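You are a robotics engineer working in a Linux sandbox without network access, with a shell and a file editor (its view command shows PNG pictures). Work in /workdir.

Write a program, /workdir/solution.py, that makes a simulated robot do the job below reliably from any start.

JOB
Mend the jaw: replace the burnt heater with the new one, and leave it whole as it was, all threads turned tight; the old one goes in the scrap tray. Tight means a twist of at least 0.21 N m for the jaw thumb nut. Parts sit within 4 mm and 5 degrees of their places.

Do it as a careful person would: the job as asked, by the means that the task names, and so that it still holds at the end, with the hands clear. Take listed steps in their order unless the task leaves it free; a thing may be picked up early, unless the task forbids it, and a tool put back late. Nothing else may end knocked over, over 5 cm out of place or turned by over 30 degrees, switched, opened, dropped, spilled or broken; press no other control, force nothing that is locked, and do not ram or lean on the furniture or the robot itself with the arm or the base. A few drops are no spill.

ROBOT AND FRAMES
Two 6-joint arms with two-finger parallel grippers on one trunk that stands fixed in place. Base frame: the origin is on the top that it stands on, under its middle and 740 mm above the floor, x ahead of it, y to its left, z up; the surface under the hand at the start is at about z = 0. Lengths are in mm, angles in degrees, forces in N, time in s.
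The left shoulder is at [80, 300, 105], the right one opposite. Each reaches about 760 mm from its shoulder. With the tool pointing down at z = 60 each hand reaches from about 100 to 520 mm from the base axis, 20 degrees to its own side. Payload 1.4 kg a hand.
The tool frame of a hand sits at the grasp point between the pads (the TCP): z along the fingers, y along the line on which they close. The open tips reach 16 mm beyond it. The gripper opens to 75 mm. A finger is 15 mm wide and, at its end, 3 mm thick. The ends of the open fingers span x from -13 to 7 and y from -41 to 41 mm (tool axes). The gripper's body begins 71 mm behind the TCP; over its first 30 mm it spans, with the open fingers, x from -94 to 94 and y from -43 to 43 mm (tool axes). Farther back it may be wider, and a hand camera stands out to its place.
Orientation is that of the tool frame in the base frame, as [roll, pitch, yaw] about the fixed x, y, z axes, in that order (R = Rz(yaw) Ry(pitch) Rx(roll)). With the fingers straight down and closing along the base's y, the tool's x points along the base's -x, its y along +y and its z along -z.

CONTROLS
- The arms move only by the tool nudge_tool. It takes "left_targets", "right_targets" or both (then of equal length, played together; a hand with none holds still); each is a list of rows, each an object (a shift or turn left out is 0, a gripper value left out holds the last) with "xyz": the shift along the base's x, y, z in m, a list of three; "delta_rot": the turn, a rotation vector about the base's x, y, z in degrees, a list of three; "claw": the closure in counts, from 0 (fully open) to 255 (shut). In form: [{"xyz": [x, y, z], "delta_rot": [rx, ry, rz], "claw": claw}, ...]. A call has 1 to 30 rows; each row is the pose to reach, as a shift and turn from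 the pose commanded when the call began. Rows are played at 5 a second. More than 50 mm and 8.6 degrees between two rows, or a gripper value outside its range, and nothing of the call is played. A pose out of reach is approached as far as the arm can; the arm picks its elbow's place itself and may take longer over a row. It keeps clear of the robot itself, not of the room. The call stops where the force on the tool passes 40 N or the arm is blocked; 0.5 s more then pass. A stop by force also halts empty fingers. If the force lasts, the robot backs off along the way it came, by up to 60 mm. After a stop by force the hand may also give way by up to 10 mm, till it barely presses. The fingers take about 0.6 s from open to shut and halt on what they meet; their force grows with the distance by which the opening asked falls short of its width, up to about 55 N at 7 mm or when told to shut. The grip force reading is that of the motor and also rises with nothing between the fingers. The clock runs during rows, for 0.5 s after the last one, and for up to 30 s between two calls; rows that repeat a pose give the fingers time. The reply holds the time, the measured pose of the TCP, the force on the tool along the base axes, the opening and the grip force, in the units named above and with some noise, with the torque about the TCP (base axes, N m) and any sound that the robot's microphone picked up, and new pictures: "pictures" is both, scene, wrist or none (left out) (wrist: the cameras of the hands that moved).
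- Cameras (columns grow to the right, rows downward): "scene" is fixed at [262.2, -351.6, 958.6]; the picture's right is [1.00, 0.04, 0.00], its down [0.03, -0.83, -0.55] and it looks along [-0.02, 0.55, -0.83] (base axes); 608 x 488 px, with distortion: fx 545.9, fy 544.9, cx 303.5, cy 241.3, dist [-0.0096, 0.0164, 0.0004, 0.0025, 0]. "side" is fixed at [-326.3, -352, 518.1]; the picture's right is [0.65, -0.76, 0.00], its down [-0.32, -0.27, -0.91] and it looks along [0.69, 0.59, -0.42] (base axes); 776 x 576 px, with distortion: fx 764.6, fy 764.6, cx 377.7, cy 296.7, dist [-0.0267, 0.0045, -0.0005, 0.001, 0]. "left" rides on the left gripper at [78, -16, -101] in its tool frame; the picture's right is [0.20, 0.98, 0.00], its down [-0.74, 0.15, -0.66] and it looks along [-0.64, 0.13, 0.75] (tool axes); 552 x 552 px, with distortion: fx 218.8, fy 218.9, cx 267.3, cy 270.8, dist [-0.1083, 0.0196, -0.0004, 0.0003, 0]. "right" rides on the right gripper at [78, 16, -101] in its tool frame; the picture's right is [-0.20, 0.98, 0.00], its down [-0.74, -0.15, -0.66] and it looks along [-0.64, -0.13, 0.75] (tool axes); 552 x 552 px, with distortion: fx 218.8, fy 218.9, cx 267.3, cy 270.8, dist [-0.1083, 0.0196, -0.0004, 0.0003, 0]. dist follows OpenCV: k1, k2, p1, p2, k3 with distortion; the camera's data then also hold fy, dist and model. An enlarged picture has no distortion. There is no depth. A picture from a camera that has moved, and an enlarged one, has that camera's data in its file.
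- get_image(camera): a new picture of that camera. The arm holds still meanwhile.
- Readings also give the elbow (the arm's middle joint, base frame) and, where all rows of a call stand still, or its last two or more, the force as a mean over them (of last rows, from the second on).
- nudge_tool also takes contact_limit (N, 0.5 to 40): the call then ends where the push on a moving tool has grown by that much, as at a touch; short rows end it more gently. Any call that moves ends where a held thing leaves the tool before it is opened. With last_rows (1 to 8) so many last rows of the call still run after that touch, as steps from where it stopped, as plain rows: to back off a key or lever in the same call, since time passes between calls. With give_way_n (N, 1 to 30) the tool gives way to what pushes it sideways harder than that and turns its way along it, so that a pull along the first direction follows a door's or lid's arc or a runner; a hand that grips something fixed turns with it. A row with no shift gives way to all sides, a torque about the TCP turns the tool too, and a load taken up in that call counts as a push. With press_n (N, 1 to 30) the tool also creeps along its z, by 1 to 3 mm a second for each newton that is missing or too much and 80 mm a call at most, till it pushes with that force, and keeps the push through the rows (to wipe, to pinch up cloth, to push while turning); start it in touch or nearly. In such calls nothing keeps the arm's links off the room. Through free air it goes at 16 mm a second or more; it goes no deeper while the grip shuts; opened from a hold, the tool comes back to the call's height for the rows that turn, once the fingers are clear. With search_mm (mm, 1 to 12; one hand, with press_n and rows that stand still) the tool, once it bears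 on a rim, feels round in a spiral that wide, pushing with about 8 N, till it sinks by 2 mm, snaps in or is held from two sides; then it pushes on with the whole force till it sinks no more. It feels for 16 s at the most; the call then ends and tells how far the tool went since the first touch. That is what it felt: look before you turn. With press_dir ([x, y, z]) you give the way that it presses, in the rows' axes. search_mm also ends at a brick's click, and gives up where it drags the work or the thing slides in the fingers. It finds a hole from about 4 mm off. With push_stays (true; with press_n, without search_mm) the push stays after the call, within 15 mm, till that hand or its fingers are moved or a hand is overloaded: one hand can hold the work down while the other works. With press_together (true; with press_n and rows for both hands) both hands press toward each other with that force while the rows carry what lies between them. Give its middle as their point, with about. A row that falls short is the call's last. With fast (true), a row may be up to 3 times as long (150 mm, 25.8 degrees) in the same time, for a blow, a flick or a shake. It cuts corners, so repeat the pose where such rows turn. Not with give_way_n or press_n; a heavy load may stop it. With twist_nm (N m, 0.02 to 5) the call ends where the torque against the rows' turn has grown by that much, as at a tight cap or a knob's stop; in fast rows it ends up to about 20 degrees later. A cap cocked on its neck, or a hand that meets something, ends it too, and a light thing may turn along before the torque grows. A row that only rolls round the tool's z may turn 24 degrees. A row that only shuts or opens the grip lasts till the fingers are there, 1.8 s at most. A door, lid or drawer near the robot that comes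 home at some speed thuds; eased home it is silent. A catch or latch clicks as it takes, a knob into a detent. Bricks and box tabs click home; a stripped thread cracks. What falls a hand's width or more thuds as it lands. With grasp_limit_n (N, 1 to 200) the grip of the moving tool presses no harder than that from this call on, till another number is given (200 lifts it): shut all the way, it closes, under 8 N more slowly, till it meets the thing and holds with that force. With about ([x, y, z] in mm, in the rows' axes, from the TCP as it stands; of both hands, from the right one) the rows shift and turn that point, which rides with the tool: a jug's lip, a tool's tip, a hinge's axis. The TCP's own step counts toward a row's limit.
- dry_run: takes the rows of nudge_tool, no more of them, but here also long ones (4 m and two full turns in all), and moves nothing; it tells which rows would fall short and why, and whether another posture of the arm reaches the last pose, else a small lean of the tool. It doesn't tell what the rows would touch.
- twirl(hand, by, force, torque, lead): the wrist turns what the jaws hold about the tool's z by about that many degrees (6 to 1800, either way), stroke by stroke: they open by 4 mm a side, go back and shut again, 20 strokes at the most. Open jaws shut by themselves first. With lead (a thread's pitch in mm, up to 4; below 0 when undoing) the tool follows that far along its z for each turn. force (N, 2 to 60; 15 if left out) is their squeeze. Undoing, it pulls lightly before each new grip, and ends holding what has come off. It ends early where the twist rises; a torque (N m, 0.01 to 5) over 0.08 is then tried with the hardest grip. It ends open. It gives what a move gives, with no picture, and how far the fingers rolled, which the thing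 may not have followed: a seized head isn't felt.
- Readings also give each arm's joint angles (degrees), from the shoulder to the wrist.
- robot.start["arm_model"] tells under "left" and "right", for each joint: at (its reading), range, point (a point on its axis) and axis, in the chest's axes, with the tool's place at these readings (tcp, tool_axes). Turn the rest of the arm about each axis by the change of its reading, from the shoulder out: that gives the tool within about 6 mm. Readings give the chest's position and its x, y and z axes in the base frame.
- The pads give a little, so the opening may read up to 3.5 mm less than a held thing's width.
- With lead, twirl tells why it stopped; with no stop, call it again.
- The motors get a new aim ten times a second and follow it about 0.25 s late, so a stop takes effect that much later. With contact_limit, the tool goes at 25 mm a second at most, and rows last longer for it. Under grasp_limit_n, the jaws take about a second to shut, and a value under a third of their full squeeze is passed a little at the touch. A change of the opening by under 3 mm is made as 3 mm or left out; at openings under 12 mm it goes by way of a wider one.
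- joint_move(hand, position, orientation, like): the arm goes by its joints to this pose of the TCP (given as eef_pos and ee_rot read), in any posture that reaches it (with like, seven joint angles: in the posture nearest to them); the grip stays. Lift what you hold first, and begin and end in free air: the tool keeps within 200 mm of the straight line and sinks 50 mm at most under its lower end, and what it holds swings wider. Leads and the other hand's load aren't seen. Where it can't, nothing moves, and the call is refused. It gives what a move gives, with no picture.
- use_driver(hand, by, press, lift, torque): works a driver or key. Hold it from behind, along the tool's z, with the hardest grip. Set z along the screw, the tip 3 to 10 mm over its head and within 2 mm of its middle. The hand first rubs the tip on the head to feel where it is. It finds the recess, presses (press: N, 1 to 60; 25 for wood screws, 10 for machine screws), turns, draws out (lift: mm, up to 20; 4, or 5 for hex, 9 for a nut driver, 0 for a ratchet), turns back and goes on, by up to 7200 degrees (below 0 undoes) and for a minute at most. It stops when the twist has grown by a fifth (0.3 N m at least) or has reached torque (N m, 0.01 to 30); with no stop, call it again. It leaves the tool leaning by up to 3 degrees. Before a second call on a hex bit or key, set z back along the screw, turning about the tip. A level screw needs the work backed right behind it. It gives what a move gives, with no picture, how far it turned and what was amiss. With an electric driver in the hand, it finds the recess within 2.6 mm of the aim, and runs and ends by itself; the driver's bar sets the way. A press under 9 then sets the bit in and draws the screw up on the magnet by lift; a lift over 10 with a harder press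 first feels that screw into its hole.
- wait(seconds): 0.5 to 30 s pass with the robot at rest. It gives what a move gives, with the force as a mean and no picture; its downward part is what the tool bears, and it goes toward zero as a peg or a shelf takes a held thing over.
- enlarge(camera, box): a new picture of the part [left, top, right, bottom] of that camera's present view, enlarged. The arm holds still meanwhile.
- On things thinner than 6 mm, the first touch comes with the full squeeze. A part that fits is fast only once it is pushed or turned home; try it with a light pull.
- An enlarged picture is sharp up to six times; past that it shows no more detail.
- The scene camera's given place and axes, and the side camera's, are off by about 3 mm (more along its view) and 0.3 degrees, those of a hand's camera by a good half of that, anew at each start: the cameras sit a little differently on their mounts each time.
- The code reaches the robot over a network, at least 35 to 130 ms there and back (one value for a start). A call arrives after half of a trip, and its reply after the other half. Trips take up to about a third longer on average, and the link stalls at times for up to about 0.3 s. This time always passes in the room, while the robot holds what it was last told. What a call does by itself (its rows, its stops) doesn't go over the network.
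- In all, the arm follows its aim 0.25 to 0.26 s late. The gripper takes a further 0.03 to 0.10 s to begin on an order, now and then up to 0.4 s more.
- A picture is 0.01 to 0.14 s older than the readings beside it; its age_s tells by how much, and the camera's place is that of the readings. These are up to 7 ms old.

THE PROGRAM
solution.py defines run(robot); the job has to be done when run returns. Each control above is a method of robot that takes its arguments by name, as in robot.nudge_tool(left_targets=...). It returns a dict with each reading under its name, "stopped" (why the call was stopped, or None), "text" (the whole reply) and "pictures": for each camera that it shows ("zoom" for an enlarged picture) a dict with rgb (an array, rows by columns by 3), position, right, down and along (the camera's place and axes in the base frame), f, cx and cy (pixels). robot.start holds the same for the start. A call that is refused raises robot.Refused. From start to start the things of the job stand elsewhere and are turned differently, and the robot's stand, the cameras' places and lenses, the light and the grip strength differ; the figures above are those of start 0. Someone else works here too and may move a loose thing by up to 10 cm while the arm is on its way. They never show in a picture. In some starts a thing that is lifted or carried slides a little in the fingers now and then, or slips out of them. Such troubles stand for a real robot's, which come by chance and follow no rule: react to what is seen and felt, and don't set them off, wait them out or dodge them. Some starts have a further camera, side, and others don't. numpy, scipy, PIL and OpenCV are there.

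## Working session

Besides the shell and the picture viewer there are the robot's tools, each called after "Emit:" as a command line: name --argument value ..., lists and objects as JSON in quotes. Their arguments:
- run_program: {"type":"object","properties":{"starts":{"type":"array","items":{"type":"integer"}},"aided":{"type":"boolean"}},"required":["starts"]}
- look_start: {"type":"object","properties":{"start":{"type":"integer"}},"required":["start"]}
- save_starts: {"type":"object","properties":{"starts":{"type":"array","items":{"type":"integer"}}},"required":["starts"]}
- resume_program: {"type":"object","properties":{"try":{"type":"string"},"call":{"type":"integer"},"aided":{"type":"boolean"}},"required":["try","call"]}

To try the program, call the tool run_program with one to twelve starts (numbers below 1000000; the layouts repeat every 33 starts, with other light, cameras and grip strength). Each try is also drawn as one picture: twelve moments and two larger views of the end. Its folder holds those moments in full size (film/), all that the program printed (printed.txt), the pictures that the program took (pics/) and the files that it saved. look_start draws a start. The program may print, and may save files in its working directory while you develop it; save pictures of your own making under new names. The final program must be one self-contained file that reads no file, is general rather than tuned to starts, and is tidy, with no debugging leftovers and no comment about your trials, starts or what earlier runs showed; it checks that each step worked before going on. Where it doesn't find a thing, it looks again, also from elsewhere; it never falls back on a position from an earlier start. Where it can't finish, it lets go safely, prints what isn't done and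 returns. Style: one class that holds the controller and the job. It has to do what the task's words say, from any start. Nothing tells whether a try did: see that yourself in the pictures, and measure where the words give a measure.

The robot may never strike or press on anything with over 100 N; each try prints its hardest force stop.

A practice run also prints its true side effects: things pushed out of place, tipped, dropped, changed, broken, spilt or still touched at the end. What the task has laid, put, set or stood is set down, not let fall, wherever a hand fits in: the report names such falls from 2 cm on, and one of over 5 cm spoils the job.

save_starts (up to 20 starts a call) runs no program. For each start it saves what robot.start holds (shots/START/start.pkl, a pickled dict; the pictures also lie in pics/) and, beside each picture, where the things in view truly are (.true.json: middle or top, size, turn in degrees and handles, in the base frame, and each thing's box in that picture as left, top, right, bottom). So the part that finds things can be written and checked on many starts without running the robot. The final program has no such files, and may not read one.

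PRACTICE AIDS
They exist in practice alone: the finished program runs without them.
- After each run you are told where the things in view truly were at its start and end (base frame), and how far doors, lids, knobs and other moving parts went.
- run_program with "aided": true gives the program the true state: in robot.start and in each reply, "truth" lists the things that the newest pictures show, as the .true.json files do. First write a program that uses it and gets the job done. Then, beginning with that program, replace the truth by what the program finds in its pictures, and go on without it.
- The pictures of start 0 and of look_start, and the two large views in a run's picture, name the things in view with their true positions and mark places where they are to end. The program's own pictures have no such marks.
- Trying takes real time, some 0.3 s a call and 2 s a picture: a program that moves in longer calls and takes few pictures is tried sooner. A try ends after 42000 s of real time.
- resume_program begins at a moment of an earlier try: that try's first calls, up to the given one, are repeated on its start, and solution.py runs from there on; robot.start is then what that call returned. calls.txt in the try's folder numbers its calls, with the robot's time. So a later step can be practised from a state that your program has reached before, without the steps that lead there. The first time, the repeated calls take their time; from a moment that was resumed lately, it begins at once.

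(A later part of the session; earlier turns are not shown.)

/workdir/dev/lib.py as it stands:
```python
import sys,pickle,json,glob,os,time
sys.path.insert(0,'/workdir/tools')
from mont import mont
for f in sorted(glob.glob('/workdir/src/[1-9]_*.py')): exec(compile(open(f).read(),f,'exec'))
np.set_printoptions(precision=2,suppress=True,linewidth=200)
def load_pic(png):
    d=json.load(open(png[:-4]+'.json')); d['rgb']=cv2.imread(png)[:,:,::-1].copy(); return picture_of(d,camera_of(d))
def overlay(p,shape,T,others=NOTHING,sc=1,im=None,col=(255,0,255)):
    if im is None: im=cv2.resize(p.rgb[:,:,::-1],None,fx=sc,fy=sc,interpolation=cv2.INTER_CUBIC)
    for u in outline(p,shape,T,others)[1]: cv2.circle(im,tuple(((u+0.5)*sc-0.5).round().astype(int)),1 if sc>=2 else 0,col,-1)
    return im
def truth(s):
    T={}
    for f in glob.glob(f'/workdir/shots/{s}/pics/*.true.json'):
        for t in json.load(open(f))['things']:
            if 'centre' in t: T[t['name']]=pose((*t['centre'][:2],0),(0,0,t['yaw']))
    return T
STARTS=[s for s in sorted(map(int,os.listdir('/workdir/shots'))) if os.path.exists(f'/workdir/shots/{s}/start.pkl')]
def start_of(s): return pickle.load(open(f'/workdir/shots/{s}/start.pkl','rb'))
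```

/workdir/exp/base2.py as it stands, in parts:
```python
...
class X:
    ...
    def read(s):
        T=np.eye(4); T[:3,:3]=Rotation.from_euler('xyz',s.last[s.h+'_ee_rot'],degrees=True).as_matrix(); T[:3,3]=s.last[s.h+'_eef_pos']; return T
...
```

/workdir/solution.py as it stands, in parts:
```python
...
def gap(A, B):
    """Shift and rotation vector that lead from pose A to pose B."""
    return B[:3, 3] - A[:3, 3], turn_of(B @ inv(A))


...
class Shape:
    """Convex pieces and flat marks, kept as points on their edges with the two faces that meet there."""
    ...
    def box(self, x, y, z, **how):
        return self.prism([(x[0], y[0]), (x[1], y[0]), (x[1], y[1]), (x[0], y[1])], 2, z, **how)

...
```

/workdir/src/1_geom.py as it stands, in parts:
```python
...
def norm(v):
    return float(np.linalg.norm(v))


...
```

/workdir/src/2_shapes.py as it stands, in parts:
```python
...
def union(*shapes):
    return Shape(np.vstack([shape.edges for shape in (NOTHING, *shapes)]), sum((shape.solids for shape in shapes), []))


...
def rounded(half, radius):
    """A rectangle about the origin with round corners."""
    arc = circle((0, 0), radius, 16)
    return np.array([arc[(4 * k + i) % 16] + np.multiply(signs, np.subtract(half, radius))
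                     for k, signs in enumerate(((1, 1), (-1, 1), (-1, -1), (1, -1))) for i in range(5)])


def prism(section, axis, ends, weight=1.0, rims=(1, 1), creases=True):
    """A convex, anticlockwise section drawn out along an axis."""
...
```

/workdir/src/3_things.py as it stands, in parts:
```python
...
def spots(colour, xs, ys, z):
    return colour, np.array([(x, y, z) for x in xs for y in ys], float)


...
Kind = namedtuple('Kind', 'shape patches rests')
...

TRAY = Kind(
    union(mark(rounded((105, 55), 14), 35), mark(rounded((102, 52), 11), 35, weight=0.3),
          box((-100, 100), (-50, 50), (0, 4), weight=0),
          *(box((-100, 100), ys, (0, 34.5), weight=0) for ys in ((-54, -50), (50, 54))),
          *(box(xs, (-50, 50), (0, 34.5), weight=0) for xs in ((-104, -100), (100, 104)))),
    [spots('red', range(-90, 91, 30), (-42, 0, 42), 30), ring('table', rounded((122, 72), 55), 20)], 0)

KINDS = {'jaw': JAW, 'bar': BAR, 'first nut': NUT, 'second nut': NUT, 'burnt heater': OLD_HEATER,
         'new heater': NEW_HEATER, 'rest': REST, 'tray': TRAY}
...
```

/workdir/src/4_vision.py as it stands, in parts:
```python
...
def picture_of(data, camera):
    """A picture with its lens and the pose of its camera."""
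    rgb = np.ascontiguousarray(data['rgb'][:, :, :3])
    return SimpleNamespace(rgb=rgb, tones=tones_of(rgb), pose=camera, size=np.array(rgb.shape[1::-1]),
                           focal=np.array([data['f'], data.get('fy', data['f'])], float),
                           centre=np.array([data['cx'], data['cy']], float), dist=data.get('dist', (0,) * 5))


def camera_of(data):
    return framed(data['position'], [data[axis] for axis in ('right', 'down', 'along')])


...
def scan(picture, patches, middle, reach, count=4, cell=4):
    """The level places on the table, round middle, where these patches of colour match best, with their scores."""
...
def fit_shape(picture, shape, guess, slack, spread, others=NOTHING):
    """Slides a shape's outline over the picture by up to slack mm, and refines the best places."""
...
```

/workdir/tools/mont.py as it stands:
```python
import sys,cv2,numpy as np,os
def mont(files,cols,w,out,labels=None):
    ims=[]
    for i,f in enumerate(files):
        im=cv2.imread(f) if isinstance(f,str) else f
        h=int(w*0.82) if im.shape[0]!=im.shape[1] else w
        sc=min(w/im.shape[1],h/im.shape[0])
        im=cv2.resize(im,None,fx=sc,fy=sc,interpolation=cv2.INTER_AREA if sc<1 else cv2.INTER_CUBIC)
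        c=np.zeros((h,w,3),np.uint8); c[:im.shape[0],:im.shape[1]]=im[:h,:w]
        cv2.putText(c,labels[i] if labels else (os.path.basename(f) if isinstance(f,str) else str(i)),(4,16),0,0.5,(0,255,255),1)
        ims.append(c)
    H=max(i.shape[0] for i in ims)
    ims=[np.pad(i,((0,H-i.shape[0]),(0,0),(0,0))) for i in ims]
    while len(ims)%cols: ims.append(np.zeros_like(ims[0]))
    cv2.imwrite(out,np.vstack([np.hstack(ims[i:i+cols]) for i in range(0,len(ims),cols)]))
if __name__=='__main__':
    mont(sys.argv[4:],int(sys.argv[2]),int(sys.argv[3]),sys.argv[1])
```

View /workdir/view/m1.png

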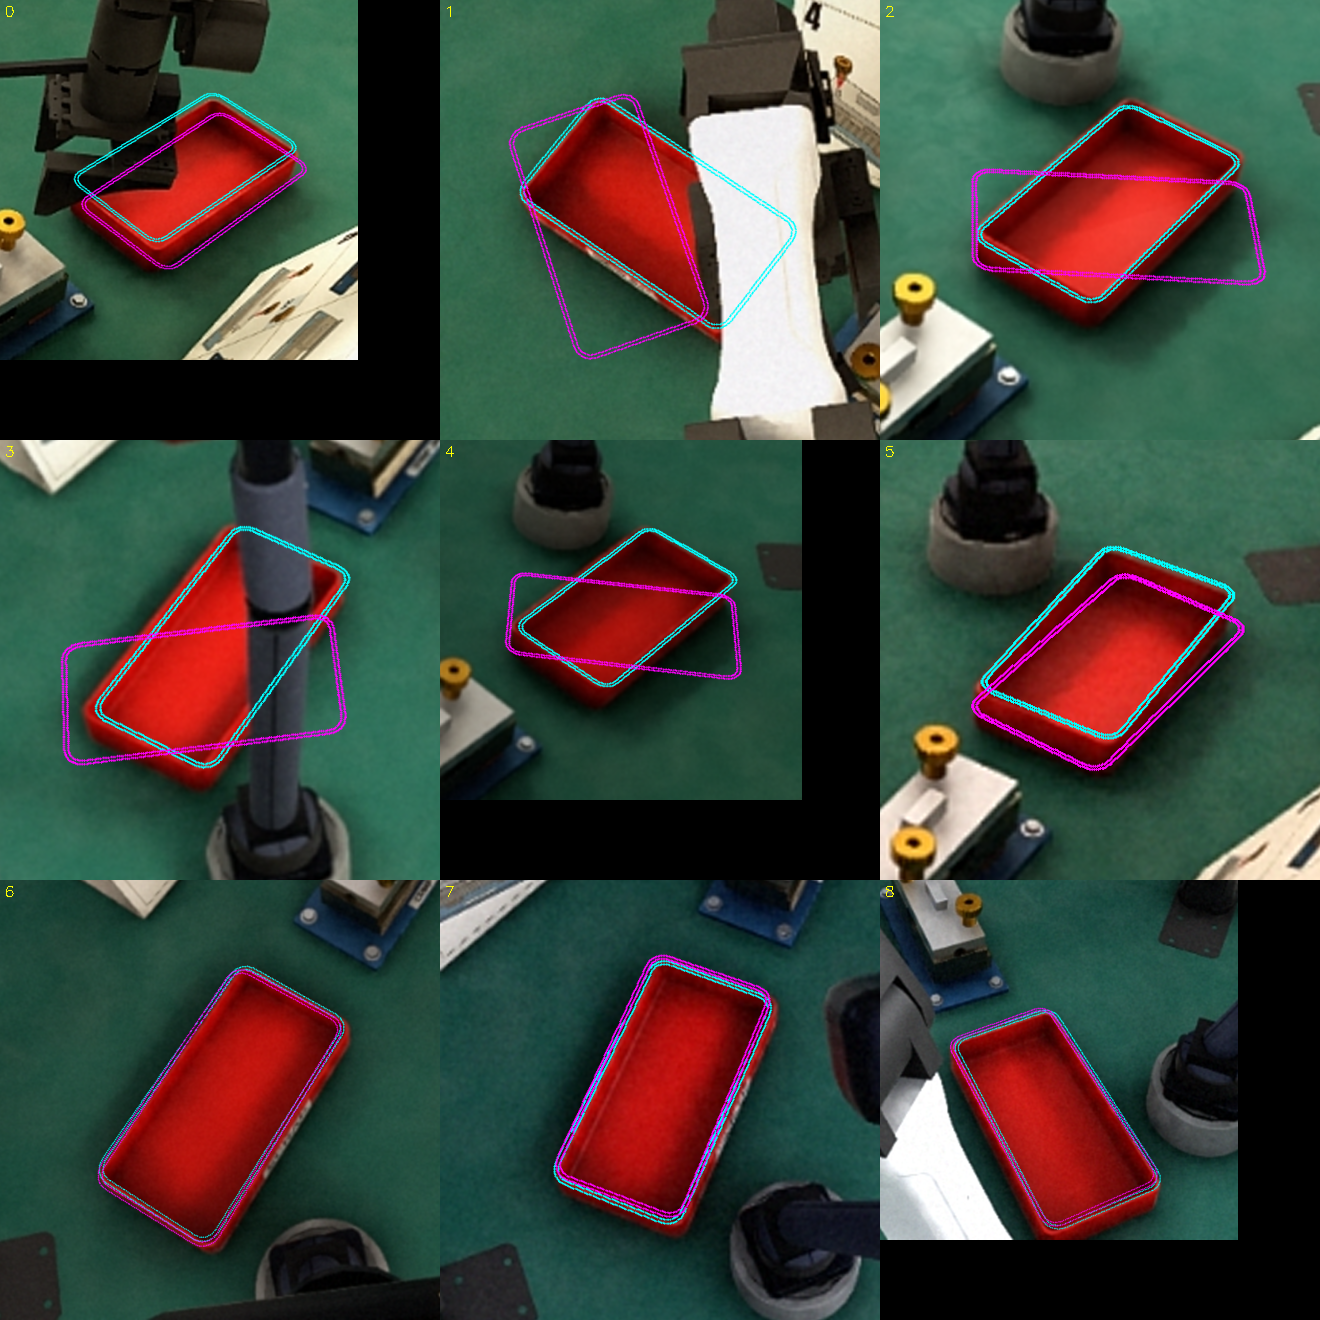

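```bash
cd /workdir && python3 - <<'E'
p='src/3_things.py'; s=open(p).read()
a=s.index('TRAY = Kind('); b=s.index('KINDS = ')
s=s[:a]+'''TRAY = Kind(
    union(Shape(prism(rounded((105, 55), 12), 2, (0, 35), creases=False).edges, []),
          box((-100, 100), (-50, 50), (0.5, 4), weight=0),
          *(box((-98, 98), ys, (0.5, 34.5), weight=0) for ys in ((-54, -50), (50, 54))),
          *(box(xs, (-48, 48), (0.5, 34.5), weight=0) for xs in ((-104, -100), (100, 104)))),
    [spots('red', range(-99, 100, 33), (-49, 0, 49), z) for z in (4, 32)], 0)

'''+s[b:]
open(p,'w').write(s)
E
cd dev && cat > t_scan2.py <<'E'
from lib import *
for s in STARTS:
    d=start_of(s); J=truth(s)['clamp bar']; line=f'{s:3d}'; t=time.time()
    for kind,T in ((TRAY,truth(s)['scrap tray']),):
        for c in ('scene','side'):
            P=picture_of(d['pictures'][c],camera_of(d['pictures'][c]))
            line+=' |'
            for sc,U in scan(P,kind.patches,(300,0),520,2):
                f=fit_shape(P,kind.shape,U,25,(20,20,1,.3,.3,15)); g=gap(U,T); h=gap(f.pose,T)
                line+=f'  {sc:.2f} d{norm(g[:2]):4.0f} a{(g[5]+90)%180-90:4.0f} > {f.support:.2f} d{norm(h[:2]):4.0f} a{(h[5]+90)%180-90:4.0f};'
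    print(line,f'{time.time()-t:.1f}s')
E
python3 t_scan2.py
```

```text
  0 |  0.60 d   9 a  -1 > 0.58 d   5 a  -0;  0.47 d  40 a -31 > 0.25 d  74 a -29; |  0.72 d   3 a  -1 > 0.64 d   6 a  -1;  0.67 d  51 a  -1 > 0.64 d   7 a  -1; 0.7s
  1 |  0.55 d   7 a  -1 > 0.60 d   5 a  -0;  0.24 d  46 a  -1 > 0.60 d   5 a  -0; |  0.95 d   2 a  -1 > 0.62 d   5 a  -0;  0.66 d  49 a  -1 > 0.47 d  16 a  -1; 0.6s
  2 |  0.94 d   8 a  -1 > 0.74 d   3 a  -0;  0.67 d  49 a  -1 > 0.57 d  17 a  -0; |  0.94 d   7 a  -1 > 0.67 d   2 a  -0;  0.70 d  45 a  -1 > 0.68 d   1 a  -0; 0.6s
  3 |  0.94 d   8 a  -1 > 0.66 d  11 a  -1;  0.66 d  56 a  -1 > 0.66 d  11 a  -1; |  0.55 d  36 a  17 > 0.25 d  18 a  15;  0.43 d  13 a  -7 > 0.43 d   5 a  -2; 0.6s
  4 |  0.93 d   8 a  -1 > 0.72 d   4 a  -0;  0.69 d  50 a  -1 > 0.72 d   4 a  -0; |  0.67 d  29 a   5 > 0.42 d   2 a   2;  0.55 d  19 a  -1 > 0.42 d   1 a   0; 0.6s
  5 |  0.88 d   8 a  -1 > 0.78 d   6 a  -0;  0.62 d  52 a -13 > 0.47 d  13 a  -7; |  0.93 d   2 a  -1 > 0.56 d   3 a  -0;  0.62 d  50 a  -1 > 0.32 d  21 a  -0; 0.6s
  6 |  0.60 d  31 a  29 > 0.33 d  31 a  35;  0.53 d  57 a  -1 > 0.39 d  52 a  -2; |  0.64 d  13 a  -1 > 0.43 d  27 a   4;  0.51 d  48 a   5 > 0.42 d  26 a   4; 0.6s
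  7 |  0.87 d   5 a  -1 > 0.69 d   3 a  -1;  0.60 d  46 a  -1 > 0.65 d   6 a  -1; |  0.95 d   2 a  -1 > 0.62 d   4 a  -2;  0.67 d  48 a  -1 > 0.62 d   4 a  -2; 0.6s
  8 |  0.11 d  85 a  47 > 0.28 d  88 a  49;  0.09 d  81 a  35 > 0.29 d  56 a  34; |  0.89 d   6 a  -1 > 0.65 d   2 a   0;  0.66 d  42 a  -1 > 0.50 d  16 a   1; 0.6s
  9 |  0.95 d   5 a  -1 > 0.60 d   1 a  -1;  0.71 d  43 a  -1 > 0.59 d   1 a  -1; |  0.64 d   4 a  -7 > 0.52 d   1 a  -0;  0.54 d  50 a   5 > 0.53 d   1 a  -0; 0.6s
 10 |  0.90 d   4 a  -1 > 0.63 d   7 a  -0;  0.69 d  47 a  -1 > 0.62 d   8 a  -0; |  0.81 d   2 a  -1 > 0.62 d   3 a   0;  0.57 d  48 a  -1 > 0.46 d  16 a   0; 0.6s
 11 |  0.93 d   2 a  -1 > 0.63 d   4 a  -0;  0.65 d  50 a  -1 > 0.55 d   9 a   0; |  0.98 d   2 a  -1 > 0.70 d   3 a  -0;  0.65 d  48 a  -1 > 0.46 d  19 a  -0; 0.6s
 12 |  0.71 d  10 a  -1 > 0.56 d  13 a  -0;  0.56 d  39 a -19 > 0.26 d  12 a -15; |  0.95 d   4 a  -1 > 0.65 d   6 a  -0;  0.58 d  44 a  -1 > 0.43 d  23 a  -0; 0.6s
 13 |  0.75 d  12 a  -1 > 0.60 d   3 a   1;  0.70 d  37 a  -1 > 0.60 d   5 a   1; |  0.94 d   6 a  -1 > 0.61 d   2 a   1;  0.66 d  42 a  -1 > 0.47 d  11 a   1; 0.6s
 14 |  0.92 d   2 a  -1 > 0.65 d   2 a  -1;  0.64 d  48 a  -1 > 0.65 d   2 a  -1; |  0.73 d  24 a -19 > 0.33 d  24 a -21;  0.64 d  41 a  -1 > 0.45 d   2 a   0; 0.6s
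 15 |  0.92 d   5 a  -1 > 0.62 d   6 a  -0;  0.66 d  51 a  -1 > 0.63 d   7 a  -0; |  0.66 d   6 a  -7 > 0.50 d   3 a  -2;  0.49 d  45 a   5 > 0.50 d   4 a  -2; 0.6s
 17 |  0.96 d   5 a  -1 > 0.69 d   6 a  -1;  0.67 d  53 a  -7 > 0.69 d   6 a  -1; |  0.66 d   9 a  -1 > 0.58 d   9 a   0;  0.47 d  62 a -37 > 0.33 d  47 a -34; 0.6s
 18 |  0.93 d   4 a  -1 > 0.73 d   4 a  -0;  0.72 d  45 a  -1 > 0.67 d  12 a  -0; |  0.68 d   8 a  -1 > 0.57 d   5 a   0;  0.57 d  46 a -55 > 0.19 d  38 a -51; 0.5s
 19 |  0.97 d   2 a  -1 > 0.80 d   3 a   0;  0.68 d  48 a  -1 > 0.79 d   3 a   0; |  0.84 d   4 a  -1 > 0.63 d   2 a  -1;  0.56 d  52 a -13 > 0.36 d  52 a  -0; 0.6s
 20 |  0.94 d   5 a  -1 > 0.66 d   5 a  -0;  0.71 d  53 a  -1 > 0.66 d   7 a  -0; |  0.95 d   5 a  -1 > 0.69 d   1 a   0;  0.66 d  46 a  -1 > 0.68 d   1 a   0; 0.5s
 21 |  0.69 d   6 a  -1 > 0.52 d   3 a  -0;  0.52 d  45 a  -1 > 0.43 d  50 a  -1; |  0.94 d   2 a  -1 > 0.58 d   2 a   0;  0.64 d  52 a  -1 > 0.48 d  12 a   0; 0.6s
 22 |  0.71 d  16 a  -1 > 0.52 d  13 a   1;  0.55 d  34 a  -1 > 0.51 d   6 a   0; |  0.51 d  40 a  -1 > 0.49 d   6 a  -0;  0.43 d   9 a  -1 > 0.49 d   6 a  -0; 0.6s
 23 |  0.49 d  11 a  -1 > 0.62 d   4 a   0;  0.40 d  77 a -85 > 0.39 d  73 a -90; |  0.72 d  26 a  -1 > 0.65 d   5 a   1;  0.54 d  38 a  -1 > 0.64 d   5 a   1; 0.6s
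 24 |  0.46 d   7 a  -7 > 0.60 d   4 a   0;  0.34 d  50 a -73 > 0.26 d  54 a -73; |  0.94 d   9 a  -1 > 0.72 d   8 a   0;  0.74 d  58 a  -7 > 0.72 d   8 a   0; 0.6s
 25 |  0.86 d   8 a  -1 > 0.59 d   4 a  -0;  0.61 d  48 a -13 > 0.38 d  34 a  -0; |  0.94 d   2 a  -1 > 0.64 d   3 a  -0;  0.60 d  47 a  -1 > 0.41 d  17 a  -0; 0.6s
 26 |  0.94 d  18 a  -1 > 0.72 d  13 a   0;  0.72 d  34 a  -1 > 0.73 d  11 a   0; |  0.94 d  13 a  -1 > 0.72 d   8 a  -0;  0.67 d  51 a  -1 > 0.52 d  18 a  -0; 0.6s
 27 |  0.94 d  11 a  -1 > 0.62 d  10 a  -1;  0.67 d  52 a  -1 > 0.61 d  11 a  -0; |  0.59 d  49 a  -1 > 0.48 d  40 a   0;  0.54 d  12 a  -1 > 0.48 d   6 a   0; 0.6s
 28 |  0.59 d   9 a  -7 > 0.58 d  10 a  -0;  0.45 d  60 a  89 > 0.34 d  80 a -90; |  0.93 d   7 a  -1 > 0.68 d  10 a  -0;  0.70 d  52 a  -1 > 0.69 d  11 a  -0; 0.6s
 29 |  0.97 d   6 a  -1 > 0.77 d   2 a  -0;  0.69 d  45 a  -1 > 0.56 d  12 a  -1; |  0.92 d   9 a  -1 > 0.61 d   7 a  -0;  0.66 d  54 a  -1 > 0.60 d   7 a  -0; 0.6s
 30 |  0.27 d  30 a  -1 > 0.44 d   5 a   2;  0.25 d  60 a  35 > 0.49 d  44 a  30; |  0.89 d   3 a  -1 > 0.72 d   2 a  -0;  0.57 d  51 a  -1 > 0.72 d   2 a  -0; 0.6s
 31 |  0.74 d  22 a  -1 > 0.67 d  10 a   2;  0.53 d  31 a   5 > 0.67 d   9 a   1; |  0.60 d  11 a  -7 > 0.59 d   7 a  -0;  0.54 d  58 a -31 > 0.22 d  12 a -31; 0.6s
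 32 |  0.70 d  16 a  -1 > 0.54 d   5 a   1;  0.64 d  34 a  -1 > 0.53 d   6 a   1; |  0.31 d  17 a  17 > 0.35 d  17 a  19;  0.24 d  57 a  17 > 0.39 d  76 a  17; 0.6s
 33 |  0.79 d  17 a   5 > 0.66 d  13 a   0;  0.64 d  65 a   5 > 0.65 d  14 a   0; |  0.48 d  20 a   5 > 0.61 d  13 a   0;  0.36 d  68 a  -1 > 0.61 d  15 a   0; 0.6s
 34 |  0.95 d   6 a  -1 > 0.72 d   3 a   0;  0.70 d  45 a  -1 > 0.72 d   3 a   0; |  0.60 d  11 a   5 > 0.48 d   5 a  -1;  0.46 d  59 a   5 > 0.48 d   6 a  -1; 0.6s
 35 |  0.95 d  13 a  -1 > 0.70 d   8 a  -0;  0.65 d  60 a  -1 > 0.56 d  33 a  -0; |  0.93 d   2 a  -1 > 0.61 d   1 a   0;  0.65 d  48 a  -1 > 0.50 d  12 a   0; 0.6s
 36 |  0.97 d   2 a  -1 > 0.72 d   2 a   0;  0.67 d  49 a  -1 > 0.73 d   2 a   0; |  0.96 d  11 a  -1 > 0.79 d   6 a  -0;  0.64 d  47 a  -1 > 0.79 d   6 a  -0; 0.6s
 66 |  0.77 d  11 a  -1 > 0.64 d  13 a  -0;  0.72 d  43 a  -1 > 0.64 d  14 a  -0; |  0.76 d  10 a  -1 > 0.58 d  10 a   0;  0.54 d  50 a -43 > 0.34 d  77 a -43; 0.6s
 67 |  0.94 d   7 a  -1 > 0.67 d   6 a  -1;  0.70 d  42 a  -1 > 0.67 d   6 a  -0; |  0.94 d   9 a  -1 > 0.69 d   1 a  -1;  0.65 d  54 a  -1 > 0.53 d  21 a  -1; 0.6s
```

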